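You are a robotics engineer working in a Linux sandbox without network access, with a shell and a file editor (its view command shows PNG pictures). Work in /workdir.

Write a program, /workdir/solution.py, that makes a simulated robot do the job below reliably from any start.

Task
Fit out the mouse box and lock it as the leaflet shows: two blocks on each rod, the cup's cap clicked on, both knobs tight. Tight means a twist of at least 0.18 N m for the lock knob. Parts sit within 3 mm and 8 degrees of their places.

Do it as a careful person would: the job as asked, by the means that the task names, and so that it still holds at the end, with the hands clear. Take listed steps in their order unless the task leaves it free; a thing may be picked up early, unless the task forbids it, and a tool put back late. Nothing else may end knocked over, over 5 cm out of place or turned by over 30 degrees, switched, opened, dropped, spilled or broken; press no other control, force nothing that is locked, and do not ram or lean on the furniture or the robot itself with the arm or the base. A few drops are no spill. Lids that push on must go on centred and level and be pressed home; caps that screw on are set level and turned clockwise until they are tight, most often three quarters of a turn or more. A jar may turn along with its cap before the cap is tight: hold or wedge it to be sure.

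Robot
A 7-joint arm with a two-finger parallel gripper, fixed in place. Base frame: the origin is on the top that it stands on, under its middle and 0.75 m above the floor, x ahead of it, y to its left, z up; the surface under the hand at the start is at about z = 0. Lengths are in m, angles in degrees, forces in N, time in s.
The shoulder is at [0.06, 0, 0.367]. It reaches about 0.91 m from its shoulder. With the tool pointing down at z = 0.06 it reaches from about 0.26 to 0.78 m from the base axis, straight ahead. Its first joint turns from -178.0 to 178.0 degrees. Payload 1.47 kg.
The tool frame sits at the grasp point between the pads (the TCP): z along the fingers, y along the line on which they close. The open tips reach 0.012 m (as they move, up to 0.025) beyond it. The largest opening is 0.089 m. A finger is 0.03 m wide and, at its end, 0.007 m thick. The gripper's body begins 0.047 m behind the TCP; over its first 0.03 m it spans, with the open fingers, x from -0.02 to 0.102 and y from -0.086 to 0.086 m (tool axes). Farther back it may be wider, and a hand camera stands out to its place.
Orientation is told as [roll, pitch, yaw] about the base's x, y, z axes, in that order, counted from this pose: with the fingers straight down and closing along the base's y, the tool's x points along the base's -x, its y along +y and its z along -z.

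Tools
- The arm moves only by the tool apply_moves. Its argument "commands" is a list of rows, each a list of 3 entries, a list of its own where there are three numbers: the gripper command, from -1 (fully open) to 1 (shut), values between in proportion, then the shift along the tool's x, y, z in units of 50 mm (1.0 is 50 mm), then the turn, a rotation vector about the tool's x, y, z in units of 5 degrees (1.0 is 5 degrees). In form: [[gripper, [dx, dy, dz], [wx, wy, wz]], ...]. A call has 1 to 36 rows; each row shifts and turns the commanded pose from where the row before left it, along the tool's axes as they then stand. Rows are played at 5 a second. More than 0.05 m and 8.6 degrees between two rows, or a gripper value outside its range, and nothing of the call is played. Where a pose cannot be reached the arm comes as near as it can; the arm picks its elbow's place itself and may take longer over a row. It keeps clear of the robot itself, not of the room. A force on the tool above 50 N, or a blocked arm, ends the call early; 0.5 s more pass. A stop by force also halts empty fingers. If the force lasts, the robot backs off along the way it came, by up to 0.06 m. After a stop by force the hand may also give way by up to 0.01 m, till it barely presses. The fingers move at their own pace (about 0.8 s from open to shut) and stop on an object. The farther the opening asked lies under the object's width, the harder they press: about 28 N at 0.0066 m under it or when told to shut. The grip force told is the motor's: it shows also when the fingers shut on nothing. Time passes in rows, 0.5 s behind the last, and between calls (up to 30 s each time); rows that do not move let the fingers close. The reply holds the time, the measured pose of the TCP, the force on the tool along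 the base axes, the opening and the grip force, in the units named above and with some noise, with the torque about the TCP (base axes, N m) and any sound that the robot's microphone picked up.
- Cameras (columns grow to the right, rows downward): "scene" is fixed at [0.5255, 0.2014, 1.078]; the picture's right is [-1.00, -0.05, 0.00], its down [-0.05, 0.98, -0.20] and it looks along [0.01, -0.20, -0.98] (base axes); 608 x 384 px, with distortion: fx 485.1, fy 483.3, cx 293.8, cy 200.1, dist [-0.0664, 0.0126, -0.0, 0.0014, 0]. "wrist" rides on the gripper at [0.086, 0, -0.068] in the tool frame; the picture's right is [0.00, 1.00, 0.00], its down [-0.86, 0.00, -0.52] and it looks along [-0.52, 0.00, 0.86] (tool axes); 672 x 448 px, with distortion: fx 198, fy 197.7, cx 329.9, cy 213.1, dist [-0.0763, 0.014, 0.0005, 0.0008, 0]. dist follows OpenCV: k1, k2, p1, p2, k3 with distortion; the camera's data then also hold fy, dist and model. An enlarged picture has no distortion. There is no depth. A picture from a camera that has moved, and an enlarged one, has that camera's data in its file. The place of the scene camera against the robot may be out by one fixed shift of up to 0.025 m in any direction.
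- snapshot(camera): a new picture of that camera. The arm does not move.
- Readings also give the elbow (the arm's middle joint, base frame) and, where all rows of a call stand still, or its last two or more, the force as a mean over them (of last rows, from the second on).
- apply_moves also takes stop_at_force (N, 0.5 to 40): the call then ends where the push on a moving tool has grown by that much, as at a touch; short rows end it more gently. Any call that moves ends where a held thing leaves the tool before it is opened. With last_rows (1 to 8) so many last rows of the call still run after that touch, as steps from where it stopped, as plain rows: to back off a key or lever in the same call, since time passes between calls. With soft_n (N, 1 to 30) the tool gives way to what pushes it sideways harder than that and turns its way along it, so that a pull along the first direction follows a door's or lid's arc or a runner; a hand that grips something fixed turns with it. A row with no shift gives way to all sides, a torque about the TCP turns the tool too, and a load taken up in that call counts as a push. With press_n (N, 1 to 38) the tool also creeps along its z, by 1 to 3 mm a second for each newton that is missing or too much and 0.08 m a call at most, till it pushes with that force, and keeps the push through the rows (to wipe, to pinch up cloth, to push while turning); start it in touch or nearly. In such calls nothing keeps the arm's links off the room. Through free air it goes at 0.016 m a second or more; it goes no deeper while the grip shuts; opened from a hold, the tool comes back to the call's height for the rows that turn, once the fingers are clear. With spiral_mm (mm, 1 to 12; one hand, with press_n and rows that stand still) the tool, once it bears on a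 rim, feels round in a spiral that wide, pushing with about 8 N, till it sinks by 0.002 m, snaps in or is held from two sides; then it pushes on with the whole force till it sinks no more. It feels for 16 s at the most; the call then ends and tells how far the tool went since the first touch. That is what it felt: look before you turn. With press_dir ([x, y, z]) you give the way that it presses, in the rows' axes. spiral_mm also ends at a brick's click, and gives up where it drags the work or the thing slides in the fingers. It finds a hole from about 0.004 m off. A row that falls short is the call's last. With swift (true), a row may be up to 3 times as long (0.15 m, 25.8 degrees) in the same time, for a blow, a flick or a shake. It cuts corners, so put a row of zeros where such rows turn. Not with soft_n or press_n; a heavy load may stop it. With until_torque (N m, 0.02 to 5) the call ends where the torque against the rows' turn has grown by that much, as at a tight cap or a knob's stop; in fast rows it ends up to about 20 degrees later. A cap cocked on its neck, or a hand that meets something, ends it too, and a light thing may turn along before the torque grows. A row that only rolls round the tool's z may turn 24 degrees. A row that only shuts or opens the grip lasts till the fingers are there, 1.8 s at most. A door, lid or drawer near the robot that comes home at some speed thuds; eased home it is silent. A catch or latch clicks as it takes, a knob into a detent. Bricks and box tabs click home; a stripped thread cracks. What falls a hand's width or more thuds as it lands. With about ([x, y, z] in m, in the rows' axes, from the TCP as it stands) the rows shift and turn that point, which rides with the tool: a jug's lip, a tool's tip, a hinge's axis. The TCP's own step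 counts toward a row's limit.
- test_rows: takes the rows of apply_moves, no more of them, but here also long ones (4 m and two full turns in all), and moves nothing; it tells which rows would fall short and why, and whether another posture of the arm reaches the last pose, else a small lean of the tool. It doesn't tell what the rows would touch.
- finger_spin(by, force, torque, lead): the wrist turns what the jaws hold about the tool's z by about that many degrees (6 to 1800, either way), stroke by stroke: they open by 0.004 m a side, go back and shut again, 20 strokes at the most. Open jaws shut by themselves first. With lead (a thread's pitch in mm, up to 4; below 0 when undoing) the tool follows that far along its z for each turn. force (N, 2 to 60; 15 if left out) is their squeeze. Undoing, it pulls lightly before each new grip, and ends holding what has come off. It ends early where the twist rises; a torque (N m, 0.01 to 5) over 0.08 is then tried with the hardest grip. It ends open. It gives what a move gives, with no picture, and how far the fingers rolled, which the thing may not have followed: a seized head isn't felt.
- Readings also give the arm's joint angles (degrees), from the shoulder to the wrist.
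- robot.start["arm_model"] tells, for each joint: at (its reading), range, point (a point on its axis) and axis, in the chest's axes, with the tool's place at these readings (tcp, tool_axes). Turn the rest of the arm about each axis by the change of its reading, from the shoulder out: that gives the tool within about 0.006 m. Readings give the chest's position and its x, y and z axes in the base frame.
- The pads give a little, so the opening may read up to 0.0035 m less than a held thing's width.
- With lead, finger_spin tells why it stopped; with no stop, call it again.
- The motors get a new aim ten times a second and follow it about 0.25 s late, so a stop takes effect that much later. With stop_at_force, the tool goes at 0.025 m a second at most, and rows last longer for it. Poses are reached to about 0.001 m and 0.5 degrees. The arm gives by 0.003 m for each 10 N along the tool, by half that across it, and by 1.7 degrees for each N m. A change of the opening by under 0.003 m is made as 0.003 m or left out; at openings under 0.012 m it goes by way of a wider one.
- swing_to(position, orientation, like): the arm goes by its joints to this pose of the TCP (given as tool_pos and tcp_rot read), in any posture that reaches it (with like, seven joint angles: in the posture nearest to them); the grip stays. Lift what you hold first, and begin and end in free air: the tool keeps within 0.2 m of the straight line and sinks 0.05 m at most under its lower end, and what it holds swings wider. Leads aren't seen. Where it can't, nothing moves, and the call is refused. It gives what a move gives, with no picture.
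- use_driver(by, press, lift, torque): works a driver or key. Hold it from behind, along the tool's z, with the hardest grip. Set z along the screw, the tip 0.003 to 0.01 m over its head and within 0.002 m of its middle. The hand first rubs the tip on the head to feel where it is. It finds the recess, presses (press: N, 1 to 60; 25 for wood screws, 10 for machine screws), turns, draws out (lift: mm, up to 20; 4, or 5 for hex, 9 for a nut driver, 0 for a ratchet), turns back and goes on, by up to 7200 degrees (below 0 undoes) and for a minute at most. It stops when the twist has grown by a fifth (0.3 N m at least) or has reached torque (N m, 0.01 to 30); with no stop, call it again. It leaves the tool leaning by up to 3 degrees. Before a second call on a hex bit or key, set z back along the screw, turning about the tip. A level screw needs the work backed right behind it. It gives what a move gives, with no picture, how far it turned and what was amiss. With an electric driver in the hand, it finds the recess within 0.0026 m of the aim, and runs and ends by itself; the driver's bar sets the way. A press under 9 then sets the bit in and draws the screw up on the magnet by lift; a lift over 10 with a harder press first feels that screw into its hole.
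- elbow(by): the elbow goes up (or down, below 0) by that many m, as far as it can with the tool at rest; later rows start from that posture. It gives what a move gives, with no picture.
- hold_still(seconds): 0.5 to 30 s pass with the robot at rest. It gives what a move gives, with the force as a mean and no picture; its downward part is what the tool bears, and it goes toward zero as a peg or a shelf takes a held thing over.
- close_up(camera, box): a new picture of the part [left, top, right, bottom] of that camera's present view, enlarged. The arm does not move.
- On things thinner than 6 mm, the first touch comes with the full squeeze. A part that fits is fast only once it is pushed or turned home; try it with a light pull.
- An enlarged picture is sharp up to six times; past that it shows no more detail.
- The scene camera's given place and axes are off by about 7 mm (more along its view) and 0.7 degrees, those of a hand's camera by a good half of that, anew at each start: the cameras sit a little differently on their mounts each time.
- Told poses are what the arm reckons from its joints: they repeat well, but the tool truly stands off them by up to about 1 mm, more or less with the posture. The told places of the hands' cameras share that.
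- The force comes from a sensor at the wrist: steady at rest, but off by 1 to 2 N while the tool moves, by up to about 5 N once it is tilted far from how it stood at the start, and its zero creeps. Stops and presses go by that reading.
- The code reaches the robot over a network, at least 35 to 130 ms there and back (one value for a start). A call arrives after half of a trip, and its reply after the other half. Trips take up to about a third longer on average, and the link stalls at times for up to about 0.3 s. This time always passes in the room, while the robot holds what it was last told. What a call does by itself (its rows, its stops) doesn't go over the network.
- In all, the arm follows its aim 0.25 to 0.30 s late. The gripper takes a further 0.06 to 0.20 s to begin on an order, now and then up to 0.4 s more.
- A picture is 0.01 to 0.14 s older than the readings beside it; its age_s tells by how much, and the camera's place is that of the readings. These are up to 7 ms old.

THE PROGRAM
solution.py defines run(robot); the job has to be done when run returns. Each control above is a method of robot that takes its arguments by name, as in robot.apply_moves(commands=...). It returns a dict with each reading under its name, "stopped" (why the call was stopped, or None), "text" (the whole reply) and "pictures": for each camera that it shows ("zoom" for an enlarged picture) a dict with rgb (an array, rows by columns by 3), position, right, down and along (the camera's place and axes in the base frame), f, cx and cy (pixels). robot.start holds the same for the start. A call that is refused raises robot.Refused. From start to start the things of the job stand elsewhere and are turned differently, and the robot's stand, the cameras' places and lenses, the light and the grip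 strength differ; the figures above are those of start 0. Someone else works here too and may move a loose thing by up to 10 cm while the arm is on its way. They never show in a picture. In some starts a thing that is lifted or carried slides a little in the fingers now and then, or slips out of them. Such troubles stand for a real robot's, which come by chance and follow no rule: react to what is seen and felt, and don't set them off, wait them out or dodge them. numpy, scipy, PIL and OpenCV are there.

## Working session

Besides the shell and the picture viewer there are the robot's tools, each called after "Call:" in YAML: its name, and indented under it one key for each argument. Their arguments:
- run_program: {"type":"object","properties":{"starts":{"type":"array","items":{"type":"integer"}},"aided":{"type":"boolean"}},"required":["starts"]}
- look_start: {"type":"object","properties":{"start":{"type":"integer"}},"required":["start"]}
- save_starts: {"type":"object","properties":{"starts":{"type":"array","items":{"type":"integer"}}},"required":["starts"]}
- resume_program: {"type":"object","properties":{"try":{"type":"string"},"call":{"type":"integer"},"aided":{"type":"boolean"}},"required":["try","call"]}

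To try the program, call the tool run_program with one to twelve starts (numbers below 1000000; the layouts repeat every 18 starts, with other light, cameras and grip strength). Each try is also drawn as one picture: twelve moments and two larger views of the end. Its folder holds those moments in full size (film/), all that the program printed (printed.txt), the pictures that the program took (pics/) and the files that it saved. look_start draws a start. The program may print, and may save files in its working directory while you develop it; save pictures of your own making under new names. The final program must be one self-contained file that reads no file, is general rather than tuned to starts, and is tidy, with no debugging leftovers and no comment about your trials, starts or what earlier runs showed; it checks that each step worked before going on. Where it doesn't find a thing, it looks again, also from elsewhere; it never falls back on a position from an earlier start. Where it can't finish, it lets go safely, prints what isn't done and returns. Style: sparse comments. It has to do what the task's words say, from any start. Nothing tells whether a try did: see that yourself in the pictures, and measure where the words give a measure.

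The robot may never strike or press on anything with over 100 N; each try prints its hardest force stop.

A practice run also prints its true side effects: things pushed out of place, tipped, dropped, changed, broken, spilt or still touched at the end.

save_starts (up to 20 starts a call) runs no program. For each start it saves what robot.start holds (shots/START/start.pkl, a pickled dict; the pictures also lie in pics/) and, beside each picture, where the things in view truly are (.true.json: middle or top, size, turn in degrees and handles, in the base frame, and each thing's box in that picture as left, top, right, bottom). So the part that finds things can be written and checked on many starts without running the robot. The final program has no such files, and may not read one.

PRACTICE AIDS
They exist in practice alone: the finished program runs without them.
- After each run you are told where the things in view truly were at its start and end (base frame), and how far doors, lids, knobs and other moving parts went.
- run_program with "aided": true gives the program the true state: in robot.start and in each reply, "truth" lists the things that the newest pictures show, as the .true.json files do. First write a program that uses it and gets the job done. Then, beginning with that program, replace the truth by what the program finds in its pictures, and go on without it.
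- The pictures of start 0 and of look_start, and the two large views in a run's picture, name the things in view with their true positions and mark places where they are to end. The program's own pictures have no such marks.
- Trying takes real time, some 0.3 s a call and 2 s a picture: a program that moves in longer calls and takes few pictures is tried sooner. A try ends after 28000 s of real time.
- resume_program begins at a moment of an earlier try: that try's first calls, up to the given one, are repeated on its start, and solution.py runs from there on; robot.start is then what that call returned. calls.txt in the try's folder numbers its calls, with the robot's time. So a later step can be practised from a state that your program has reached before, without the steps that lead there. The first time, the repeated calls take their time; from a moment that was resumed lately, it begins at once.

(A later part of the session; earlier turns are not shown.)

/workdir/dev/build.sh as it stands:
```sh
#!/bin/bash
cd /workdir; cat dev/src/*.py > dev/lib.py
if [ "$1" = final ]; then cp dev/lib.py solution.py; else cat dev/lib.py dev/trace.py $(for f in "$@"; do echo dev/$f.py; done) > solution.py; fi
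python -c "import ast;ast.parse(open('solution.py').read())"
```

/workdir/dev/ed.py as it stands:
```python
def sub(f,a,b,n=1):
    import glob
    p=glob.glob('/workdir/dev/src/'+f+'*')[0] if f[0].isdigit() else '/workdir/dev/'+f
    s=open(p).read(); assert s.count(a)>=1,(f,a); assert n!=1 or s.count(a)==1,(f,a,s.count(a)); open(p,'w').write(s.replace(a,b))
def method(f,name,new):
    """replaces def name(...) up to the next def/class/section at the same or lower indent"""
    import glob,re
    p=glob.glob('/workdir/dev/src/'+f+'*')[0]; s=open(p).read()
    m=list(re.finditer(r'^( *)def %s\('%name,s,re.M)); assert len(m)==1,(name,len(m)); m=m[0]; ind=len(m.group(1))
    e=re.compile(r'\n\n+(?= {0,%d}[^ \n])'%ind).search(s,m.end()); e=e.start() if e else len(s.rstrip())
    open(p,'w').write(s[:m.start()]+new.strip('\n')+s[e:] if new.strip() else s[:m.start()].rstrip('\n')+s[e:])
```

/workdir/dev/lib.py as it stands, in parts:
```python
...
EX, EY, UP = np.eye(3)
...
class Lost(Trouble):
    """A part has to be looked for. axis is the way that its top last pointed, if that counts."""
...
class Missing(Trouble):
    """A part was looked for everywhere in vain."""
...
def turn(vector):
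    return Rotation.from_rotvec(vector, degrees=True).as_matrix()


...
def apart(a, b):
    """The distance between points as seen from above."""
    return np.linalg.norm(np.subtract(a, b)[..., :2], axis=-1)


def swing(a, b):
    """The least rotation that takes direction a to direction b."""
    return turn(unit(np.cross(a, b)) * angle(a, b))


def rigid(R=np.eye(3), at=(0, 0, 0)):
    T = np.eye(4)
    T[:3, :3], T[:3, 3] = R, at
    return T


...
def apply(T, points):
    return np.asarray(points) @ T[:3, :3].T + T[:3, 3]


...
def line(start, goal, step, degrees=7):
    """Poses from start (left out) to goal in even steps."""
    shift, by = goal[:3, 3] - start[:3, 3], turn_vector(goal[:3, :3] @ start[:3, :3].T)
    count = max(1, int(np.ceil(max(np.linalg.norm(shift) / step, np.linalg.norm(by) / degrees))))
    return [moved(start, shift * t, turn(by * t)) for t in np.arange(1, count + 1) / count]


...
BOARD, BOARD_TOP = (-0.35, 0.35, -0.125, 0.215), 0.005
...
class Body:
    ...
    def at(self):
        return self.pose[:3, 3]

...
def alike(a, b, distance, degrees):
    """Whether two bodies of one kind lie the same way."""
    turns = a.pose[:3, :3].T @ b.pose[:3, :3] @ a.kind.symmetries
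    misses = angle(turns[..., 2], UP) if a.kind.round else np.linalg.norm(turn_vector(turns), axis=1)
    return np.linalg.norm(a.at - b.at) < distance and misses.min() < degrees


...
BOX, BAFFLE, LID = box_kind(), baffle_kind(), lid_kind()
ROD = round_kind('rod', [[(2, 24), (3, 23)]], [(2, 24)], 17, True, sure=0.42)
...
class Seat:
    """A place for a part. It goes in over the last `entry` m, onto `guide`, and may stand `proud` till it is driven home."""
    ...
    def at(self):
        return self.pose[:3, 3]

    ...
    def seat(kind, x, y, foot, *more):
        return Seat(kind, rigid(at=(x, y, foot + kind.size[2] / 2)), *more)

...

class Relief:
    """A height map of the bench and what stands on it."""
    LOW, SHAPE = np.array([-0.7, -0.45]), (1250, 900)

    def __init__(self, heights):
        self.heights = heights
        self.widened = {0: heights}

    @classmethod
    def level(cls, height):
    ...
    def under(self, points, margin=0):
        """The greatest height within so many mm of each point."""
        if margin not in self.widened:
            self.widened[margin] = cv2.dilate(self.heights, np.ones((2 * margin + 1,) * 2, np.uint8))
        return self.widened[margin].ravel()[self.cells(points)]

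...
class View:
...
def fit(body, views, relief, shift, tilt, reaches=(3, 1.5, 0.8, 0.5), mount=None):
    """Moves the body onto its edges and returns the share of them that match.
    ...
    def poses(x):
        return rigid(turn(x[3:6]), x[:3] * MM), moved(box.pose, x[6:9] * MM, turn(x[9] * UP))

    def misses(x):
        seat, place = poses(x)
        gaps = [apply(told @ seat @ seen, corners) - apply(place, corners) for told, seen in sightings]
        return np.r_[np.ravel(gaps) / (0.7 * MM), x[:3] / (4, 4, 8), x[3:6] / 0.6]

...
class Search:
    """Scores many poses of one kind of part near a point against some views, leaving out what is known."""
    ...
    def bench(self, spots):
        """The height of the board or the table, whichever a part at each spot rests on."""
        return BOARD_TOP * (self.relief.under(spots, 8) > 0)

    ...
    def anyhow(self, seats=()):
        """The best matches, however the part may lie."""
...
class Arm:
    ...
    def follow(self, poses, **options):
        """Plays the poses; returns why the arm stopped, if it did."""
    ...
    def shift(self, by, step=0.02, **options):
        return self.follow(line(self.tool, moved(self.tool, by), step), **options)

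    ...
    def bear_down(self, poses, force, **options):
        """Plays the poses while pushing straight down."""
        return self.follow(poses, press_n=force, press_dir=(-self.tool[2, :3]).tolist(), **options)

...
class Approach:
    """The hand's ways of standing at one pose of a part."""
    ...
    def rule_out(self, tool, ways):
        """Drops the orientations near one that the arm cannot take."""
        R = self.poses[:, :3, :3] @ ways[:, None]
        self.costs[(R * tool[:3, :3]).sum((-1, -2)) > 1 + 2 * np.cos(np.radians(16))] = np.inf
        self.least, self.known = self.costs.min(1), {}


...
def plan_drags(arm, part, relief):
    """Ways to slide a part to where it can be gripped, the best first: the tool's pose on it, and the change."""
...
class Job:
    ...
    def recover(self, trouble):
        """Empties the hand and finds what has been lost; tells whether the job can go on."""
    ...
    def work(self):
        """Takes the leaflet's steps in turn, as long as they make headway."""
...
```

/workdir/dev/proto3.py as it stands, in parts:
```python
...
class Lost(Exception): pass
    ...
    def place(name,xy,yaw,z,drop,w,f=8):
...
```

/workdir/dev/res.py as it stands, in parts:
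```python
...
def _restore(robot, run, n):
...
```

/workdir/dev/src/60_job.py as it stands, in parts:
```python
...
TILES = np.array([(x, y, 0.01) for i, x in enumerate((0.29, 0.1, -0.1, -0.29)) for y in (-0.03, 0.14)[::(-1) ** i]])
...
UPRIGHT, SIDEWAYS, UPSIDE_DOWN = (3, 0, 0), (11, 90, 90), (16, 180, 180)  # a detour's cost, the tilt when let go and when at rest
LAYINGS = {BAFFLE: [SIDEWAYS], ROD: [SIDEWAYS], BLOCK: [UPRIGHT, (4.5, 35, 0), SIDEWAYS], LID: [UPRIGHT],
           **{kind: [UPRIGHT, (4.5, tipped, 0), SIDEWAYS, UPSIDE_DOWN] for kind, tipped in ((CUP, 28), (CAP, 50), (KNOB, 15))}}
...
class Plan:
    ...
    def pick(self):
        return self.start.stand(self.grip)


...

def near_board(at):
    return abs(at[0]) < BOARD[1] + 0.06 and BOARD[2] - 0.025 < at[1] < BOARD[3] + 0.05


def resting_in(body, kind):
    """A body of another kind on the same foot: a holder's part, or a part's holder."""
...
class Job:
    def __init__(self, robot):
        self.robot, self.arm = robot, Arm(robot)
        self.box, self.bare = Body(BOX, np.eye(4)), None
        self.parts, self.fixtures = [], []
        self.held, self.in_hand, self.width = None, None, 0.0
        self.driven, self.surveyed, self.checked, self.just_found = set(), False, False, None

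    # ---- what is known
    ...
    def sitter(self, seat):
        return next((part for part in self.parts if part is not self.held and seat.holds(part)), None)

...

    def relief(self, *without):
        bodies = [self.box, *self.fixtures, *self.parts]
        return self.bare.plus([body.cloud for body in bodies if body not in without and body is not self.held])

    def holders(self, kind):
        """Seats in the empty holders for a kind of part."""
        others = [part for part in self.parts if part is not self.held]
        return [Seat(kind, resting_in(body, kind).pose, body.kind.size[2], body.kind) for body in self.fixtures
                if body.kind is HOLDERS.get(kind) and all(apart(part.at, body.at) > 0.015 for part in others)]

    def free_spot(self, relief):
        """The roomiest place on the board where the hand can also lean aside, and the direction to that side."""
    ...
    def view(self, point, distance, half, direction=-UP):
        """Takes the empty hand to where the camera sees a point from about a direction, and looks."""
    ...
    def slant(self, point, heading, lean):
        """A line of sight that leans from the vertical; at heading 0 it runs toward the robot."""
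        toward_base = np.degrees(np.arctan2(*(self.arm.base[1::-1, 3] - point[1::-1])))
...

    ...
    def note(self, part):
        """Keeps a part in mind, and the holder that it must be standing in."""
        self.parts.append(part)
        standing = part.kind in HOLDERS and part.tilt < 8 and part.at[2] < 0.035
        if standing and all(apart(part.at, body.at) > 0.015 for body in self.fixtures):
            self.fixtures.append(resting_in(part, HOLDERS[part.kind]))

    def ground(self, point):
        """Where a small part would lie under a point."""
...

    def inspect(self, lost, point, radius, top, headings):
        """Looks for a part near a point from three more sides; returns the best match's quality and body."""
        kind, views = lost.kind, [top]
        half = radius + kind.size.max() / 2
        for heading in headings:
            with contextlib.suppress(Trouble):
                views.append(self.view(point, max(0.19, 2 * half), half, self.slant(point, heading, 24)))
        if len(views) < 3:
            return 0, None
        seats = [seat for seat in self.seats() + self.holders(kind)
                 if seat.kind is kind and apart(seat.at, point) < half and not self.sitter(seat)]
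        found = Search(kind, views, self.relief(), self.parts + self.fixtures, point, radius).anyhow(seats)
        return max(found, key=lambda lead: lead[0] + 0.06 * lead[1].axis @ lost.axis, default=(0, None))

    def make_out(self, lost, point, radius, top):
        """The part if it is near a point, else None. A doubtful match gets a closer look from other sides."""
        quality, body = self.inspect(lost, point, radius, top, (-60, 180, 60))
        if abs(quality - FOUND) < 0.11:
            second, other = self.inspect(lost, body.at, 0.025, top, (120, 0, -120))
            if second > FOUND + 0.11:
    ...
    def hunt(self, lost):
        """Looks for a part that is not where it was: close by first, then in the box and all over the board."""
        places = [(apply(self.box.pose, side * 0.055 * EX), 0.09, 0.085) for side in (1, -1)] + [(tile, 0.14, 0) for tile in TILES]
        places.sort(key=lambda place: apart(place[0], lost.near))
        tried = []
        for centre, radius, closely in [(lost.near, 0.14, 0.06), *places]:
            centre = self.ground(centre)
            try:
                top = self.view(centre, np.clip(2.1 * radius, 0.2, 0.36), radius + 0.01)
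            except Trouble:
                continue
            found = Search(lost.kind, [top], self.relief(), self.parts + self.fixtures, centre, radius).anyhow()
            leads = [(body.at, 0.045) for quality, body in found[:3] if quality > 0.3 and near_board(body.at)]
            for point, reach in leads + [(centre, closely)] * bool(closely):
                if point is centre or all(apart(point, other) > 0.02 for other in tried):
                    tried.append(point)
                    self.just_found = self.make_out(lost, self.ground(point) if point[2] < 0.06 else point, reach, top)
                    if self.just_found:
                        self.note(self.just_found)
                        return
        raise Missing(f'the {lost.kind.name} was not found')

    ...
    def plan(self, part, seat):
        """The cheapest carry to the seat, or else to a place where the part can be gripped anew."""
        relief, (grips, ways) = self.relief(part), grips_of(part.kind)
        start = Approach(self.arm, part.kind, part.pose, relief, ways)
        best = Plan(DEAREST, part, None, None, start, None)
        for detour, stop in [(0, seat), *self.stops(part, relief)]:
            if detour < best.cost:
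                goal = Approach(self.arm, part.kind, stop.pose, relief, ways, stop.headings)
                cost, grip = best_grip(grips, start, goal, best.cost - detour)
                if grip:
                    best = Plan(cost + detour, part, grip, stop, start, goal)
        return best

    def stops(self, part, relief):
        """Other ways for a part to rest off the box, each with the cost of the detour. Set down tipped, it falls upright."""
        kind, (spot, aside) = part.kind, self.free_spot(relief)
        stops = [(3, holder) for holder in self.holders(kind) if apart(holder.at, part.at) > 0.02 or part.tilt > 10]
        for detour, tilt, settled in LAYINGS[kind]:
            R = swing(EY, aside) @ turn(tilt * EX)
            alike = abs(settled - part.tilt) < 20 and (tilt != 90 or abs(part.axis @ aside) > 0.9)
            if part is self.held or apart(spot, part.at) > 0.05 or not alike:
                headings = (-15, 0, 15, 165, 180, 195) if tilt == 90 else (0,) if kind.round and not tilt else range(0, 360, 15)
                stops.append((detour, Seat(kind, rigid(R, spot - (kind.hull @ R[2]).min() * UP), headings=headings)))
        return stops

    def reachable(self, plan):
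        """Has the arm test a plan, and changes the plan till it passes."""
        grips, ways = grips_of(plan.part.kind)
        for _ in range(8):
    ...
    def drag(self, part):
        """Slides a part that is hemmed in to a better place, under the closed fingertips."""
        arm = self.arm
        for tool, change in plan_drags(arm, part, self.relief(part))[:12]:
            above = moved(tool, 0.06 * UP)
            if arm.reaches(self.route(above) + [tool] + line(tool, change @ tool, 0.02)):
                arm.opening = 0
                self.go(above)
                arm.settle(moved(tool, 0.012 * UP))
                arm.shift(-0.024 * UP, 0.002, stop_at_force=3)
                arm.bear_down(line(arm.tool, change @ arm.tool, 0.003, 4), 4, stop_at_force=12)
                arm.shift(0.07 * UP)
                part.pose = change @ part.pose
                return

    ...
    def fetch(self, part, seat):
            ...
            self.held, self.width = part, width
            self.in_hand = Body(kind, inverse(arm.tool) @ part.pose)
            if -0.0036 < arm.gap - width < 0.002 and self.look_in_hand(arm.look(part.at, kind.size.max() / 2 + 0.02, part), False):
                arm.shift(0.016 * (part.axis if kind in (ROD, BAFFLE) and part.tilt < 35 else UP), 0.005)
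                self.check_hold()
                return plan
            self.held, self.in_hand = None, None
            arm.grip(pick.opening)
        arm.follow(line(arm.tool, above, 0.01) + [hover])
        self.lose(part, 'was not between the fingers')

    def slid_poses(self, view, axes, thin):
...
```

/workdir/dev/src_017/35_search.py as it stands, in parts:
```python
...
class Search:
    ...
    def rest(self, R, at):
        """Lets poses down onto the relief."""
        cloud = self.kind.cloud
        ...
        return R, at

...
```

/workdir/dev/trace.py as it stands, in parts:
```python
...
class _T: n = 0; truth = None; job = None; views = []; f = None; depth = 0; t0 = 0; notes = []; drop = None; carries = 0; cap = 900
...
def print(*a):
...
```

```bash
cd /workdir && cat dev/src/30_vision.py | sed -n 1,354p; cat dev/ed.py; cat dev/res.py; ls dev runs 2>/dev/null | head -80
```

```text
# ---------------------------------------------------------------- pictures

TINTS = {'teal': (-1, 1, 0), 'red': (1, -0.7, -0.3), 'yellow': (0.4, 0.6, -1), 'orange': (1, -0.3, -0.7), 'steel': (-1, 0, 1)}


class View:
    """A picture without distortion, with the camera's pose and the hand's."""

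    def __init__(self, picture, base, mount=np.eye(4), tool=None, gap=FULL_GAP, held=None):
        self.rgb = np.asarray(picture['rgb'], np.float32)
        self.f, self.centre = picture['f'], np.array([picture['cx'], picture['cy']])
        axes = Rotation.from_matrix(np.c_[picture['right'], picture['down'], picture['along']]).as_matrix()
        self.told = base @ rigid(axes, picture['position'])
        self.mount, self.tool, self.gap, self.held = mount, tool, gap, held
        self.channels = {}

    @property
    def pose(self):
        return self.told @ self.mount

    @property
    def eye(self):
        return self.pose[:3, 3]

    def project(self, points):
        v = apply(inverse(self.pose), points)
        return v[..., :2] / np.maximum(v[..., 2:], MM) * self.f + self.centre

    def rays(self, pixels):
        pixels = np.asarray(pixels, float)
        return np.concatenate([(pixels - self.centre) / self.f, np.ones_like(pixels[..., :1])], -1) @ self.pose[:3, :3].T

    def on_level(self, pixels, z):
        rays = self.rays(pixels)
        return self.eye + rays * (z - self.eye[2]) / np.minimum(rays[..., 2:], -0.05)

    def scale(self, point):
        """Pixels to the metre at a point."""
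        return self.f / max(apply(inverse(self.pose), point)[2], 0.02)

    def behind_hand(self, points):
        to_tool, gap = inverse(self.tool), self.gap
        if self.held:
            to_tool, gap = moved(to_tool, -apply(to_tool, self.held.at) * EY), gap - 1.5 * MM
        return hand_hides(apply(to_tool, points), apply(to_tool, self.eye), gap)

    def sees(self, points, relief):
        pixels = self.project(points)
        inside = ((pixels > 4) & (pixels < np.array(self.rgb.shape[1::-1]) - 5)).all(-1)
        return inside & ~self.behind_hand(points) & ~relief.hides(points, self.eye)

    def cover(self, bodies):
        """The pixels that some bodies take up."""
        mask = np.zeros(self.rgb.shape[:2], np.float32)
        for body in bodies:
            border = cv2.convexHull(self.project(body.hull).clip(-1e4, 1e4).astype(np.int32))
            cv2.fillConvexPoly(mask, border, 1)
            cv2.polylines(mask, [border], True, 1, 2 + int(2 * MM * self.scale(body.at)))
        return mask

    def clear(self):
        """The pixels that the hand leaves free."""
        height, width = self.rgb.shape[:2]
        pixels = grid(np.linspace(0, height, 56), np.linspace(0, width, 84))[:, ::-1]
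        free = ~self.behind_hand(self.eye + self.rays(pixels)).reshape(56, 84)
        free = cv2.resize(cv2.erode(free.astype(np.float32), None), (width, height))
        return np.pad(free[2:-2, 2:-2], 2)

    def depths(self, relief):
        """How far along the camera's axis each pixel's ray gets before it meets the relief."""
        height, width = self.rgb.shape[:2]
        rows, columns = np.arange(1.5, height, 4), np.arange(1.5, width, 4)
        rays = self.rays(grid(rows, columns)[:, ::-1])
        depths = (np.arange(0.1, -0.004, -0.002) - self.eye[2]) / np.minimum(rays[:, 2:], -0.05)
        points = self.eye + rays[:, None] * depths[..., None]
        first = (relief.under(points) > points[..., 2]).argmax(1)
        return cv2.resize(np.float32(depths[np.arange(len(rays)), first]).reshape(len(rows), -1), (width, height))

    def cue(self, kind, point):
        """The pixels that a part could take up: those of its colour, thin gleams for a rod, else the pale ones."""
        def brush(width):
            return cv2.getStructuringElement(cv2.MORPH_ELLIPSE, (int(width * self.scale(point)) | 1,) * 2)

        grey = self.channel('grey')
        if kind.colour:
            return self.masks[kind.colour]
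        if kind is ROD:
            gleam, tinge = (cv2.morphologyEx(image, cv2.MORPH_TOPHAT, brush(0.009)) for image in (grey, self.channel('steel')))
            return cv2.dilate(np.float32((gleam > 0.2) | (tinge > 0.055)), brush(0.003))
        pale = (grey > np.percentile(grey, 75) - 0.4) * (1 - np.max(list(self.masks.values()), 0))
        return cv2.morphologyEx(np.float32(pale), cv2.MORPH_CLOSE, brush(0.032))

    def channel(self, name):
        if name not in self.channels:
            rgb = cv2.GaussianBlur(self.rgb, (0, 0), 0.9)
            if name in TINTS:
                self.channels[name] = rgb @ np.float32(TINTS[name]) / (rgb.mean(2) + 40)
            else:
                self.channels[name] = np.log(rgb.mean(2) + 10)
        return self.channels[name]

    def masks(self):
        logs = np.log(cv2.GaussianBlur(self.rgb, (0, 0), 1.0) + 10)
        rg, gb = logs[..., 0] - logs[..., 1], logs[..., 1] - logs[..., 2]
        masks = {'teal': (rg < -0.33) & (gb < 0.33) & (gb > -0.1), 'red': rg - gb > 0.5,
                 'yellow': (gb > 0.55) & (rg < 0.3 * gb + 0.02) & (rg > -0.1),
                 'orange': (rg > 0.33) & (gb > 0.38) & (rg > 0.42 * gb)}
        return {colour: np.float32(mask) for colour, mask in masks.items()}

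    def grain(self):
        """Edge directions as doubled angles, of nearly the same weight for weak and strong edges."""
        logs = np.log(cv2.GaussianBlur(self.rgb, (0, 0), 1.2) + 10)
        gx, gy = cv2.Sobel(logs, -1, 1, 0), cv2.Sobel(logs, -1, 0, 1)
        xx, yy, xy = (gx * gx).mean(2), (gy * gy).mean(2), (gx * gy).mean(2)
        return np.dstack([xx - yy, 2 * xy]) / (xx + yy + 6 * np.median(xx + yy) + 1e-4)[..., None]

    def blurred_grain(self, blur, point):
        return cv2.GaussianBlur(self.grain, (0, 0), float(np.clip(blur * self.scale(point), 0.5, 20)))


def sample(image, pixels):
    flat = np.asarray(pixels, np.float32).reshape(-1, 2)
    padded = np.vstack([flat, np.zeros((-len(flat) % 512, 2), np.float32)]).reshape(-1, 512, 2)
    values = cv2.remap(image, padded, None, cv2.INTER_LINEAR, borderMode=cv2.BORDER_REPLICATE)
    return values.reshape(-1, *image.shape[2:])[:len(flat)].reshape(*np.shape(pixels)[:-1], *image.shape[2:])


def agreement(grain, along):
    """From 1 where the grain runs along a direction in the picture to -1 where it runs across."""
    x, y = along[..., 0], along[..., 1]
    return (grain[..., 0] * (y * y - x * x) - grain[..., 1] * 2 * x * y) / (x * x + y * y + 1e-4)


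def borders(body, view):
    """The corners of the silhouette of each of a body's pieces, clockwise in the picture."""
    pieces = (apply(body.pose, piece) for piece in body.kind.pieces)
    return [piece[cv2.convexHull(view.project(piece).astype(np.float32), returnPoints=False).ravel()] for piece in pieces]


def inset(points, corners, view):
    """How many pixels inside a silhouette some points lie."""
    depths = []
    for border in map(view.project, corners):
        inward = unit(np.roll(border, -1, 0) - border)[:, ::-1] * [-1, 1]
        depths.append((view.project(points) @ inward.T - dot(border, inward)).min(1))
    return np.max(depths, 0)


def outline(corners, view, least, count=90):
    """Points and tangents along a silhouette; each straight edge gets as many as if it had the least length."""
    a, b = np.vstack(corners), np.vstack([np.roll(border, -1, 0) for border in corners])
    lengths = np.linalg.norm(np.cross(b - a, unit(a - view.eye)), axis=1) + 1e-9
    lengths = np.where(lengths > 1.2 * MM, lengths.clip(least), lengths)
    ends = np.cumsum(lengths)
    along = (np.arange(count) + 0.5) * ends[-1] / count
    i = np.searchsorted(ends, along)
    points = b[i] - (b - a)[i] * ((ends[i] - along) / lengths[i])[:, None]
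    outer = inset(points, corners, view) < 0.2
    return points[outer], unit(b - a)[i][outer]


def contours(body, view, relief):
    """The edges of a body that a view should show: points, tangents, and which lie on the silhouette."""
    marks, R = body.kind.marks, body.pose[:3, :3]
    points, tangents = apply(body.pose, marks[:, :3]), marks[:, 3:6] @ R.T
    facing = (marks[:, 6:] @ R.T * unit(view.eye - points)).sum(1) > 0.25
    points, tangents, rim = points[facing], tangents[facing], np.zeros(facing.sum(), bool)
    if body.kind.pieces:
        corners = borders(body, view)
        edge, along = outline(corners, view, 0.015 * (body.kind is BAFFLE))
        inner = inset(points, corners, view) > 0.7 * MM * view.scale(body.at)
        points, tangents = np.vstack([edge, points[inner]]), np.vstack([along, tangents[inner]])
        rim = np.arange(len(points)) < len(edge)
    seen = view.sees(points, relief)
    if body.kind is BLOCK and len(points):  # no edge shows against another block
        centre, pixels = view.project(body.at), view.project(points)
        beside = pixels + unit(pixels - centre) * 2 * MM * view.scale(body.at)
        seen &= ~rim | (sample(view.masks['teal'], beside) < 0.5)
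    if view.held not in (None, body) and len(points):
        seen &= sample(view.cover([view.held]), view.project(points)) < 0.5
    return points[seen], tangents[seen], rim[seen]


def trace(body, view, relief, reach):
    """Looks for each edge across its expected place.

    Returns the model points whose edge was found, the normals of the planes through the eye and
    those edges, and how many points were in sight.
    """
    points, tangents, rim = contours(body, view, relief)
    if not len(points):
        return points, points, 0
    pixels = view.project(points)
    along = unit(view.project(points + 1e-4 * tangents) - pixels)
    outward = along[:, ::-1] * [1, -1]
    radius = max(reach * view.scale(body.at), 2.0)
    step = max(0.5, radius / 30)
    offsets = np.arange(-round(radius / step) - 2, round(radius / step) + 3) * step
    lines = pixels[:, None, None] + offsets[:, None, None] * outward[:, None, None] + np.c_[[-3, -1, 1, 3]] * along[:, None, None]

    def slope(channel):
        profile = sample(view.channel(channel), lines).mean(2)
        return (profile[:, :-2] - profile[:, 2:]) / (2 * step)

    strength = abs(slope('grey'))
    tinted = rim & bool(body.kind.colour) & (body.kind is not LID)
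    if body.kind is KNOB:  # it may lie on the label, which has its colour
        tinted &= sample(view.masks['yellow'], pixels + outward * 3 * MM * view.scale(body.at)) < 0.5
    if tinted.any():
        strength[tinted] = slope(body.kind.colour)[tinted]
    if body.kind is ROD and body.tilt > 30 and body.at[2] < FLOOR:  # on the board it differs more in hue than in brightness
        strength = np.maximum(0.5 * strength, 2 * slope('steel'))
    floor = np.where(tinted, 0.03, 0.008)
    before, here, after = strength[:, :-2], strength[:, 1:-1], strength[:, 2:]
    aligned = agreement(sample(view.grain, lines[:, 2:-2]).mean(2), along[:, None]) > 0.2
    peaks = here * ((here >= before) & (here > after) & (here > floor[:, None]) & aligned)
    best = (peaks * np.exp(-0.7 * (offsets[2:-2] / radius) ** 2)).argmax(1)
    pick = np.arange(len(points)), best
    bend = np.minimum(before[pick] - 2 * here[pick] + after[pick], -1e-9)
    found = peaks[pick] > 0
    edge = pixels + outward * (offsets[best + 2] + found * step * (before[pick] - after[pick]) / (2 * bend))[:, None]
    normals = unit(np.cross(view.rays(edge), view.rays(edge + along)))
    return points[found], normals[found], len(points)


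def fit(body, views, relief, shift, tilt, reaches=(3, 1.5, 0.8, 0.5), mount=None):
    """Moves the body onto its edges and returns the share of them that match.

    shift (mm) and tilt (degrees) tell how far the pose may be out along and about the bench's axes,
    or about the columns of a matrix. With a mount, the camera's seat on the hand is corrected too.
    """
    spread = np.zeros((12, 12))
    for i, (size, factor) in enumerate([(shift, MM), (tilt, np.pi / 180)]):
        spread[3 * i:3 * i + 3, 3 * i:3 * i + 3] = factor * (size if np.ndim(size) == 2 else np.eye(3) * size)
    if mount is not None:
        spread[6:, 6:] = np.diag([5 * MM] * 3 + [0.012] * 3)
    total = np.zeros(12)
    for reach in np.multiply(reaches, MM):
        seen = [trace(body, view, relief, reach) for view in views]
        local = [apply(inverse(body.pose), points) for points, _, _ in seen]
        for _ in range(3):
            H, g = np.eye(12), -total
            for view, own, (_, normals, count) in zip(views, local, seen):
                points, R = apply(body.pose, own), view.pose[:3, :3]
                miss = (normals * (points - view.eye)).sum(1)
                J = np.c_[normals, np.cross(points - body.at, normals),
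                          -normals @ R, -np.cross(points - view.eye, normals) @ R] @ spread
                width = max(reach / 3, 0.7 / view.scale(body.at))
                weight = 1 / (1 + (miss / width) ** 2) / max(count, 40) / (0.06 * MM) ** 2
                H, g = H + J.T @ (J * weight[:, None]), g - J.T @ (weight * miss)
            step = np.linalg.solve(H, g)
            total, step = total + step, spread @ step
            body.pose = moved(body.pose, step[:3], turn(np.degrees(step[3:6])))
            if mount is not None:
                mount[:] = mount @ rigid(turn(np.degrees(step[9:])), step[6:9])
    return match(body, views, relief)


def match(body, views, relief):
    hits, count, tolerance = 0, 0, (0.4 if len(views) == 1 else 0.65) * MM
    for view in views:
        points, normals, in_sight = trace(body, view, relief, MM)
        hits += (abs((normals * (points - view.eye)).sum(1)) < max(tolerance, 1 / view.scale(body.at))).sum()
        count += in_sight
    return hits / max(count, 40)


def likeness(body, views, relief, shifts, blur, most=150):
    """How well the pictures' edges run along the body's at each of many shifts."""
    total, count = np.zeros(len(shifts)), np.zeros(len(shifts))
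    for view in views:
        points, tangents, _ = contours(body, view, relief)
        keep = np.linspace(0, len(points) - 1, min(most, len(points))).astype(int)
        points, tangents = points[keep], tangents[keep]
        if len(points):
            along = unit(view.project(points + 1e-4 * tangents) - view.project(points))
            total += agreement(sample(view.blurred_grain(blur, body.at), view.project(points + shifts[:, None])), along).sum(1)
            count += len(points)
    return total / np.maximum(count, 30)


def slide_to_edges(body, views, relief, reach, step, turns=(0,)):
    """Moves the body to the best of a grid of shifts (mm) and turns about the vertical."""
    shifts = grid(*[span(-r, r, step) for r in reach]) * MM
    best = -1, body.pose
    for by in turns:
        trial = Body(body.kind, moved(body.pose, R=turn(by * UP)))
        scores = likeness(trial, views, relief, shifts, 0.4 * step * MM)
        if scores.max() > best[0]:
            best = scores.max(), moved(trial.pose, shifts[scores.argmax()])
    body.pose = best[1]
    return best[0]


def spot_box(view):
    """The rough pose of a dark box with two orange baffles beside it, or None."""
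    orange = view.masks['orange']
    seeds = view.on_level(np.argwhere(orange)[:, ::-1], 0.04) if orange.any() else np.zeros((0, 3))
    seeds = np.unique(np.round(seeds[np.hypot(*seeds[:, :2].T) < 1.0, :2] / 0.008), axis=0) * 0.008
    seeds = seeds[::len(seeds) // 250 + 1]
    if not len(seeds):
        return None
    orange, grey = cv2.GaussianBlur(orange, (0, 0), 1.5), view.channel('grey')
    baffles = [grid(s * np.array([0.03, 0.046, 0.062, 0.078, 0.094]), [0.15], [0.03, 0.045]) for s in (1, -1)]
    inside = grid(span(-0.1, 0.1, 0.04), span(-0.06, 0.06, 0.04), [0.075])
    around = np.vstack([grid(span(-0.1, 0.1, 0.04), [-0.085, 0.085], [0.075]),
                        grid([-0.122, 0.122], [-0.055, -0.03, 0.03, 0.055], [0.075])])
    best = 0.12, None
    for heading, side in itertools.product(range(0, 360, 3), (1, -1)):
        R = turn(heading * UP)
        centres = np.c_[seeds, np.zeros(len(seeds))] - R @ [side * 0.062, 0.15, 0]

        def mean(image, points):
            return sample(image, view.project(centres[:, None] + points @ R.T)).mean(1)

        score = np.sqrt(mean(orange, baffles[0]) * mean(orange, baffles[1])) * (mean(grey, around) - mean(grey, inside))
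        if score.max() > best[0]:
            best = score.max(), rigid(R, centres[score.argmax()])
    return best[1]


def home_in(box, views, bare, reach, turns):
    """Finds the box's edges from a rough pose; returns the share of them that match."""
    for scope, step, by in ((reach, 2.5, turns), ((3, 3, 4), 1, (-1, -0.5, 0, 0.5, 1))):
        slide_to_edges(box, views, bare.plus([box.cloud]), scope, step, by)
    return fit(box, views, bare.plus([box.cloud]), 3, (0.5, 0.5, 1), (1.2, 0.8, 0.5))


def calibrate(box, views, bare, mount):
    """Corrects the box's pose and the camera's mount from views all round the box."""
    sightings = []
    for view in views:
        seen = Body(BOX, box.pose)
        if home_in(seen, [view], bare, (20, 20, 20), range(-4, 5, 2)) > 0.4:
            sightings.append((view.told, inverse(view.pose) @ seen.pose))
    if len(sightings) < 3:
        return 0
    corners = grid([-0.1, 0.1], [-0.06, 0.06], [0.07])

    def poses(x):
        return rigid(turn(x[3:6]), x[:3] * MM), moved(box.pose, x[6:9] * MM, turn(x[9] * UP))

    def misses(x):
        seat, place = poses(x)
        gaps = [apply(told @ seat @ seen, corners) - apply(place, corners) for told, seen in sightings]
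        return np.r_[np.ravel(gaps) / (0.7 * MM), x[:3] / (4, 4, 8), x[3:6] / 0.6]

    mount[:], box.pose = poses(least_squares(misses, np.zeros(10), loss='soft_l1').x)
    return fit(box, views, bare.plus([box.cloud]), 3, (0.1, 0.1, 1), (1.2, 0.8, 0.5, 0.5), mount)

def sub(f,a,b,n=1):
    import glob
    p=glob.glob('/workdir/dev/src/'+f+'*')[0] if f[0].isdigit() else '/workdir/dev/'+f
    s=open(p).read(); assert s.count(a)>=1,(f,a); assert n!=1 or s.count(a)==1,(f,a,s.count(a)); open(p,'w').write(s.replace(a,b))
def method(f,name,new):
    """replaces def name(...) up to the next def/class/section at the same or lower indent"""
    import glob,re
    p=glob.glob('/workdir/dev/src/'+f+'*')[0]; s=open(p).read()
    m=list(re.finditer(r'^( *)def %s\('%name,s,re.M)); assert len(m)==1,(name,len(m)); m=m[0]; ind=len(m.group(1))
    e=re.compile(r'\n\n+(?= {0,%d}[^ \n])'%ind).search(s,m.end()); e=e.start() if e else len(s.rstrip())
    open(p,'w').write(s[:m.start()]+new.strip('\n')+s[e:] if new.strip() else s[:m.start()].rstrip('\n')+s[e:])


# ======== resume harness (development only)
def _restore(robot, run, n):
    V = {v['n']: v for v in pickle.load(open('/workdir/runs/%s/views.pkl' % run, 'rb'))}; m = V[max(k for k in V if k <= n)]
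    p = _Proxy(robot); p.start = pickle.load(open('/workdir/shots/%s/start.pkl' % run.split('start')[1], 'rb')); j = Job(p); _T.f = open('log.txt', 'w')
    j.arm.base = m['base']; j.arm.mount[:] = m['mount']; j.box.pose = m['box']; j.bare = Relief.bare(m['base']); j.surveyed = True
    K = {k.name: k for k in (BAFFLE, ROD, BLOCK, CUP, CAP, KNOB, LID, STUD, ROD_HOLDER, BAFFLE_HOLDER)}
    b = [Body(K[k], q.copy()) for k, q, h in m['parts'] if not h]
    j.parts = [x for x in b if x.kind not in (STUD, ROD_HOLDER, BAFFLE_HOLDER)]; j.fixtures = [x for x in b if x not in j.parts]
    j.arm.reading = p.hold_still(seconds=0.5); j.arm.opening = j.arm.gap
    return j
def _true(j, name, near):
    t = j.robot._r.snapshot(camera='wrist')['truth']; t = t['things'] if isinstance(t, dict) else t
    c = [(apply(j.arm.base, x['centre']), x) for x in t if x['name'] == name]
    return min(c, key=lambda c: apart(c[0], near)) if c else (near, {})
dev:
ba0.py
base.py
build.sh
chk.py
crops.py
drop.py
drops.py
ds.py
e1.py
ed.py
fit0.py
fit1.py
hand_tab.py
handgeo.py
jb.py
l2.sh
lay2.py
lg.sh
lib.py
mon.sh
mont.py
out
pic.py
proto.py
proto2.py
proto3.py
rect.py
res.py
rv.py
sheet.py
src
src_017
src_018
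src_019
t_bend.py
t_box0.py
t_box1.py
t_box2.py
t_box3.py
t_cal.py
t_dims.py
t_drag.py
t_hand.py
t_hand2.py
t_head.py
t_hold.py
t_hunt.py
t_inhand.py
t_k.py
t_leads.py
t_meas.py
t_one.py
t_part.py
t_plan.py
t_q.py
t_q2.py
t_ref.py
t_shape.py
t_shape2.py
t_shape3.py
t_shape4.py
t_slide.py
t_slides.py
t_survey.py
t_vent.py
trace.py
x1.py

runs:
002_start1
003_start7
004_start7
005_start7
006_start7
007_start7
008_start7
009_start7
010_start0
010_start1
```

```bash
cd /workdir && cp -r dev/src dev/src_023 && cat dev/x1.py; ls runs | tail -20; ls runs/023_start47 runs/023_start47/film | head -40
```

```text
def run(robot):
    j = _restore(robot, '023_start47', 83); arm = j.arm; at = np.array([.041, .0425, .033])
    for force, step, yaw, pitch, roll in [(4,3,0,0,0),(12,3,0,0,0),(1.5,3,0,0,0),(4,12,0,0,0),(4,3,90,0,0),(12,3,90,0,0),(4,3,0,20,0),(4,3,0,-20,0),(4,3,90,0,12),(4,3,90,0,-12),(4,1,90,0,0)]:
        R = min([turn((yaw + k) * UP) @ turn(pitch * EY * (1 if k == 0 else -1)) @ turn(roll * EX * (1 if k == 0 else -1)) @ TOOL_DOWN for k in (0, 180)], key=lambda R: arm.strain(at + .03 * UP, R))
        tool = rigid(R, at * [1, 0, 0] + [0, .040, .035] - tip_reach(0) * R[:, 2] + .015 * abs(R[2, 0]) * UP)
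        arm.opening = 0; j.go(moved(tool, .06 * UP)); arm.settle(moved(tool, .008 * UP)); arm.shift(-.016 * UP, .002, stop_at_force=3)
        d = -.02 * np.sign(at[0] - .02) * EX
        arm.bear_down([arm.tool] * 3, force); f0 = arm.reading['contact_force']
        arm.bear_down(line(arm.tool, moved(arm.tool, d), step * MM), force); f = arm.base[:3, :3] @ arm.reading['contact_force']
        arm.shift(.07 * UP); arm.grip(FULL_GAP); p, t = _true(j, 'baffle', at)
        builtins.print(force, step, yaw, pitch, roll, 'cmd', d[0] * 1e3, 'got', ((p - at) * 1e3).round(), f0, f); at = p
019_start33
019_start34
019_start35
019_start36
019_start37
019_start38
019_start39
019_start40
019_start41
020_start30
021_start30
022_start30
023_start42
023_start43
023_start44
023_start45
023_start46
023_start47
024_start44
026_start47
runs/023_start47:
calls.txt
film
film.png
log.txt
pics
printed.txt
solution.py
views.pkl

runs/023_start47/film:
00_0s.png
01_68s.png
02_128s.png
03_277s.png
04_436s.png
05_763s.png
06_942s.png
07_1302s.png
08_1603s.png
09_2205s.png
10_2577s.png
11_2904s.png
```

View /workdir/start0/pics/000_scene.png

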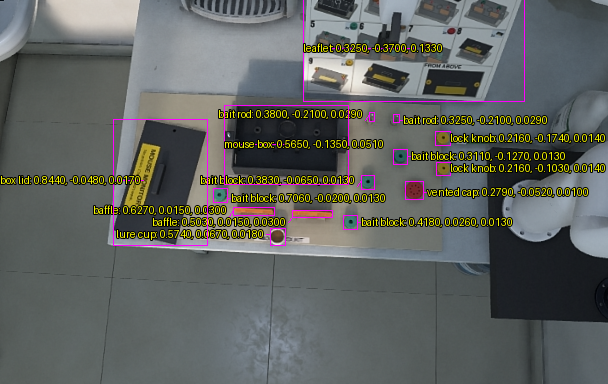

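```bash
cd /workdir && cat > dev/e1.py <<'EOF'
import sys; sys.path.insert(0,'/workdir/dev')
from ed import *
# board level
sub('20','''class Relief:
''','''def on_board(points, margin=0.0):
    return (abs(points[..., 0]) < BOARD[1] + margin) & (points[..., 1] > BOARD[2] - margin) & (points[..., 1] < BOARD[3] + margin)


class Relief:
''')
sub('35','''        return BOARD_TOP * (self.relief.under(spots, 8) > 0)''','''        return BOARD_TOP * on_board(spots, 0.0015 if self.kind is ROD else 0.008)''')
sub('60','''def near_board(at):
    return abs(at[0]) < BOARD[1] + 0.06 and BOARD[2] - 0.025 < at[1] < BOARD[3] + 0.05


''','')
sub('60','''            leads = [(body.at, 0.045) for quality, body in found[:3] if quality > 0.3 and near_board(body.at)]
''','''            leads = [(body.at, 0.045) for quality, body in found[:3] if quality > 0.3 and on_board(body.at, 0.06)]
''')
sub('60','''self.driven, self.surveyed, self.checked, self.just_found = set(), False, False, None
''','''self.driven, self.surveyed, self.checked = set(), False, False
        self.just_found, self.lid_rest, self.misses = None, None, []
''')
sub('60','''    def relief(self, *without):''','''    def missed(self, body):
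        """The tool's poses in earlier vain tries at a body that lay the same way."""
        return [tool for other, tool in self.misses if other.kind is body.kind and alike(body, other, 0.006, 12)]

    def relief(self, *without):''')
sub('60','''        self.parts.append(part)
        standing''','''        self.parts.append(part)
        if part.kind is LID and part.tilt < 3 and part.at[2] < 0.01:
            self.lid_rest = part.pose
        standing''')
method('60','inspect','''
    def inspect(self, lost, point, radius, top, headings):
        """Looks for a part near a point from three more sides; returns the best match's quality and body."""
        kind, views, relief = lost.kind, [top], self.relief()
        half = radius + kind.size.max() / 2
        for heading in headings:
            with contextlib.suppress(Trouble):
                views.append(self.view(point, max(0.19, 2 * half), half, self.slant(point, heading, 24)))
        if len(views) < 3:
            return 0, None
        known = [part for part in self.parts if part.kind is kind]
        seats = [seat for seat in self.seats() + self.holders(kind)
                 if seat.kind is kind and apart(seat.at, point) < half and not self.sitter(seat)]
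        found = Search(kind, views, relief, self.parts + self.fixtures, point, radius).anyhow(seats)
        stacked = [Body(kind, seat.pose) for seat in seats if any(apart(part.at, seat.at) < 0.01 for part in known)]
        found += [(fit(body, views, relief, 0.5, 0.1, (2, 1, 0.6)) - 0.15, body) for body in stacked]
        found = [lead for lead in found if not any(alike(lead[1], part, 0.01, 20) for part in known)]
        return max(found, key=lambda lead: lead[0] + 0.06 * lead[1].axis @ lost.axis, default=(0, None))
''')
method('60','hunt','''
    def sightings(self, lost):
        """Yields what looks like a lost part: close by first, then in the box and all over the board."""
        places = [(apply(self.box.pose, side * 0.055 * EX), 0.09, 0.085) for side in (1, -1)]
        places = sorted(places + [(tile, 0.14, 0) for tile in TILES], key=lambda place: apart(place[0], lost.near))
        tried = []
        for centre, radius, closely in [(lost.near, 0.14, 0.06), *places]:
            centre = self.ground(centre)
            try:
                top = self.view(centre, np.clip(2.1 * radius, 0.2, 0.36), radius + 0.01)
            except Trouble:
                continue
            found = Search(lost.kind, [top], self.relief(), self.parts + self.fixtures, centre, radius).anyhow()
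            leads = [(body.at, 0.045) for quality, body in found[:3] if quality > 0.3 and on_board(body.at, 0.06)]
            for point, reach in leads + [(centre, closely)] * bool(closely):
                if point is centre or all(apart(point, other) > 0.02 for other in tried):
                    tried.append(point)
                    if body := self.make_out(lost, self.ground(point) if point[2] < 0.06 else point, reach, top):
                        yield body

    def hunt(self, lost):
        """Finds a part that is not where it was. A match that the fingers have missed before is the last resort."""
        doubtful = None
        for body in self.sightings(lost):
            if len(self.missed(body)) != 2:
                break
            doubtful = doubtful or body
        else:
            body = doubtful
        if body is None:
            raise Missing(f'the {lost.kind.name} was not found')
        self.just_found = body
        self.note(body)
''')
sub('60','''        start = Approach(self.arm, part.kind, part.pose, relief, ways)
        best''','''        start = Approach(self.arm, part.kind, part.pose, relief, ways)
        for tool in self.missed(part):
            start.rule_out(tool, ways)
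        best''')
sub('60','''        kind, (spot, aside) = part.kind, self.free_spot(relief)
        stops = [(3, holder) for holder in self.holders(kind) if apart(holder.at, part.at) > 0.02 or part.tilt > 10]
''','''        kind, (spot, aside) = part.kind, self.free_spot(relief)
        rests = self.holders(kind) + [Seat(LID, self.lid_rest, headings=(0, 180))] * (kind is LID and self.lid_rest is not None)
        stops = [(3, rest) for rest in rests if apart(rest.at, part.at) > 0.02 or part.tilt > 10 or part is self.held]
''')
sub('60',"BLOCK: [UPRIGHT, (4.5, 35, 0), SIDEWAYS], LID: [UPRIGHT],","BLOCK: [UPRIGHT, (4.5, 35, 0), SIDEWAYS], LID: [],")
sub('60','''        for tool, change in plan_drags(arm, part, self.relief(part))[:12]:''','''        for tool, change in plan_drags(arm, part, self.relief(part))[5 * len(self.missed(part)):][:12]:''')
sub('60','''                arm.bear_down(line(arm.tool, change @ arm.tool, 0.003, 4), 4, stop_at_force=12)
                arm.shift(0.07 * UP)
''','''                arm.bear_down([arm.tool] * 3, 3.5)
                arm.bear_down(line(arm.tool, change @ arm.tool, 0.003, 4), 3.5, stop_at_force=12)
                arm.shift(0.07 * UP)
                self.misses.append((Body(part.kind, part.pose), tool))
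''')
sub('60','''        arm.follow(line(arm.tool, above, 0.01) + [hover])
        self.lose''','''        arm.follow(line(arm.tool, above, 0.01) + [hover])
        self.misses.append((Body(kind, plan.start.poses[0]), pick.tool))
        self.lose''')
EOF
python dev/e1.py; grep -n "def put_down" -A22 dev/src/60_job.py
```

```text
661:    def put_down(self):
662-        """Sets whatever the hand holds in a holder or on a free spot, or failing that on what lies below."""
663-        part, relief = self.held, self.relief()
664-        grip = Grip(inverse(self.in_hand.pose), self.width, 0.0, 0)
665-        goals = [(detour, stop, Approach(self.arm, part.kind, stop.pose, relief, grip.hand[None, :3, :3], stop.headings))
666-                 for detour, stop in self.stops(part, relief)]
667-        detour, stop, goal = min(goals, key=lambda goal: goal[0] + goal[2].stand(grip).cost)
668-        try:
669-            if goal.stand(grip).tool is not None:
670-                return self.deliver(Plan(detour, part, grip, stop, None, goal))
671-            self.go(moved(self.arm.tool, (stop.at - apply(self.arm.tool, self.in_hand.at)) * [1, 1, 0]))
672-        except Lost:
673-            raise
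674-        except Trouble as trouble:
675-            print(trouble)
676-        self.arm.shift(-self.arm.tool[2, 3] * UP, 0.004, stop_at_force=5)
677-        self.check_hold()
678-        self.let_go(min(self.width + 0.012, FULL_GAP))
679-        self.lose(part, 'was put down')
680-
681-    def recover(self, trouble):
682-        """Empties the hand and finds what has been lost; tells whether the job can go on."""
683-        lost = None
```

```bash
cd /workdir && cat > dev/e1.py <<'EOF'
import sys; sys.path.insert(0,'/workdir/dev')
from ed import *
sub('60','''            leads = [(body.at, 0.045) for quality, body in found[:3] if quality > 0.3 and on_board(body.at, 0.06)]
''','''            leads = [(body.at, 0.045) for quality, body in found[:3] if quality > 0.3 and on_board(body.at - 0.02 * EY, 0.045)]
''')
sub('60','if len(self.missed(body)) != 2:','if len(self.missed(body)) < 2:')
sub('60','A match that the fingers have missed before is','A match that the fingers have missed twice is')
sub('60',"SIDEWAYS], LID: [],","SIDEWAYS], LID: [UPRIGHT],")
method('60','stops','''
    def stops(self, part, relief):
        """Other ways for a part to rest off the box, each with the cost of the detour. Set down tipped, it falls upright."""
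        kind, held, (spot, aside) = part.kind, part is self.held, self.free_spot(relief)
        if kind is LID and self.lid_rest is not None:
            return [(3, Seat(LID, self.lid_rest, headings=(0, 180)))] * (held or apart(self.lid_rest[:3, 3], part.at) > 0.05)
        stops = [(3, holder) for holder in self.holders(kind) if held or apart(holder.at, part.at) > 0.02 or part.tilt > 10]
        for detour, tilt, settled in LAYINGS[kind]:
            R = swing(EY, aside) @ turn(tilt * EX)
            similar = abs(settled - part.tilt) < 20 and (tilt != 90 or abs(part.axis @ aside) > 0.9)
            if held or apart(spot, part.at) > 0.05 or not similar:
                headings = (-15, 0, 15, 165, 180, 195) if tilt == 90 else (0,) if kind.round and not tilt else range(0, 360, 15)
                stops.append((detour, Seat(kind, rigid(R, spot - (kind.hull @ R[2]).min() * UP), headings=headings)))
        return stops
''')
sub('60','''        part, relief = self.held, self.relief()
        grip = Grip''','''        part, relief = self.held, self.relief()
        self.checked &= part.kind is not LID
        grip = Grip''')
EOF
python dev/e1.py; sed -i 's/(held or apart(self.lid_rest\[:3, 3\], part.at) > 0.05)/int(held or apart(self.lid_rest[:3, 3], part.at) > 0.05)/' dev/src/60_job.py; dev/build.sh; grep -n "INJECT\|PRINT\|drag" runs/023_start47/log.txt | head -40; grep -n "fetch\|deliver" runs/019_start41/log.txt | head -40; ls shots
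```

```text
145: 70   16   INJECT baffle 0.69
147: 71   16  PRINT the baffle slipped out
166: 83   28   drag baffle [41.  42.4 33.3] tilt 90.0 err [-1.6 -0.5 -0.2] tilt 90
174: 91   34   drag -> [59.4 57.8 33.3]
175: 91   34  PRINT the baffle could not be gripped where it lay
194:103   42   drag baffle [41.3 42.4 33.2] tilt 90.0 err [-1.4 -0.5 -0.3] tilt 90
202:111   46   drag -> [59.6 57.8 33.2]
203:111   46  PRINT the baffle could not be gripped where it lay
222:123   55   drag baffle [42.4 42.2 33.3] tilt 90.0 err [-1.6 -0.7 -0.2] tilt 90
230:131   59   drag -> [48.7  6.7 33.3]
231:131   59  PRINT the baffle could not be gripped where it lay
250:143   68   drag baffle [44.3 41.5 33.2] tilt 90.0 err [-1.8 -0.7 -0.3] tilt 90
258:151   70   drag -> [32.3 41.5 33.2]
259:151   70  PRINT the baffle could not be gripped where it lay
301:180   78  PRINT the baffle was set down to be gripped anew
383:236   88  PRINT the baffle is not where it was put
414:259   94  PRINT the baffle was not between the fingers
442:278   99   INJECT baffle 0.61
444:279   99  PRINT the baffle slipped out
484:306  110  PRINT the baffle was set down to be gripped anew
579:372  120   INJECT rod 0.73
581:373  120  PRINT the rod slipped out
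633:411  138  PRINT the rod was set down to be gripped anew
667:435  146  PRINT the rod slipped out
711:468  165  PRINT the rod slipped out
753:497  181  PRINT the rod was set down to be gripped anew
806:536  199  PRINT the rod was set down to be gripped anew
868:579  224  PRINT the rod was not between the fingers
907:610  238  PRINT the rod was not between the fingers
945:640  255  PRINT the rod was not between the fingers
1054:732  295  PRINT the rod was not between the fingers
1319:962  386   drag rod [-216.2 -134.6    5.1] tilt 88.8 err [-1.2 -0.9  1.6] tilt 90
1327:970  390   drag -> [-193.6 -126.3    5.1]
1328:970  390  PRINT the rod could not be gripped where it lay
1358:992  406   drag rod [-83.6 -74.2  27.7] tilt 64.2 err [125.   58.8  24.2] tilt 90
1366:1000  410   drag -> [-120.4 -105.    27.7]
1367:1000  410  PRINT the rod could not be gripped where it lay
1461:1079  442  PRINT the rod was not between the fingers
1491:1101  462   drag rod [-86.  -75.   31.1] tilt 51.8 err [122.6  59.4  27.6] tilt 90
1499:1109  469   drag -> [-122.8 -105.9   31.1]
127: 56   11  fetch baffle [ 62.  150.7  29. ] tilt 0.0 err [-0.9  1.7 -0.3] tilt 0
141: 67   11  deliver baffle
161: 79   12  fetch baffle [-62.  150.6  29. ] tilt 0.0 err [-0.5  1.3 -0.4] tilt 0
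175: 90   12  deliver baffle
194:101   13  fetch rod [-185.8  -74.5   29. ] tilt 0.0 err [-0.8  0.9  0.6] tilt 0
209:113   14  deliver rod
230:125   14  fetch rod [-240.6  -74.7   28.9] tilt 0.0 err [-0.5  0.6  0.6] tilt 0
244:136   15  deliver rod
265:148   16  fetch block [-190.3  178.7   13. ] tilt 0.0 err [-0.9  0.3  0.6] tilt 0
279:159   16  deliver block
298:169   17  fetch block [-246.9   -9.4   13. ] tilt 0.0 err [0.2 0.8 0.6] tilt 0
312:180   17  deliver block
331:190   19  fetch block [-234.3   44.8   13. ] tilt 0.0 err [-0.7  0.6  0.6] tilt 0
344:200   19  deliver block
363:210   20  fetch block [-166.2   -1.2   13. ] tilt 0.0 err [-0.5 -0.1  0.6] tilt 0
377:221   21  deliver block
396:231   22  fetch cup [-195.3  124.4   17.9] tilt 0.0 err [-0.8  0.4  0.6] tilt 0
410:242   23  deliver cup
428:251   23  fetch cap [-273.1  113.8   10. ] tilt 0.0 err [-0.8  0.9  0.6] tilt 0
442:262   24  deliver cap
487:287   26  fetch lid [251.8  -6.5   7. ] tilt 0.0 err [-1.   1.1  0.6] tilt 0
501:298   26  deliver lid
518:308   27  fetch knob [-310.3   52.8   13.5] tilt 0.0 err [-1.1  0.6  0.1] tilt 0
532:319   27  deliver knob
569:347   28  fetch knob [-348.1  -28.6   13.5] tilt 0.0 err [-1.3  0.5  0.1] tilt 0
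583:358   28  deliver knob
0
1
10
11
12
13
14
15
16
17
2
3
4
42
43
44
45
46
47
5
6
7
8
9
```

```bash
cd /workdir && cat > dev/x1.py <<'EOF'
def run(robot):
    j = _restore(robot, '023_start47', 83); _T.cap = 260
    j.parts = [p for p in j.parts if not (p.kind is BAFFLE and p.tilt > 10)]
    _open = Job.open_seats
    Job.open_seats = lambda s: [x for x in _open(s) if x.kind is BAFFLE][:1] if not any(s.sitter(x) for x in s.seats()[:2]) else []
    try:
        j.recover(Lost('lost', BAFFLE, np.array([.041, .0425, .033])))
        j.work()
    except Exception: builtins.print(traceback.format_exc()[-700:])
EOF
dev/build.sh res x1
```

```text
(no output)
```

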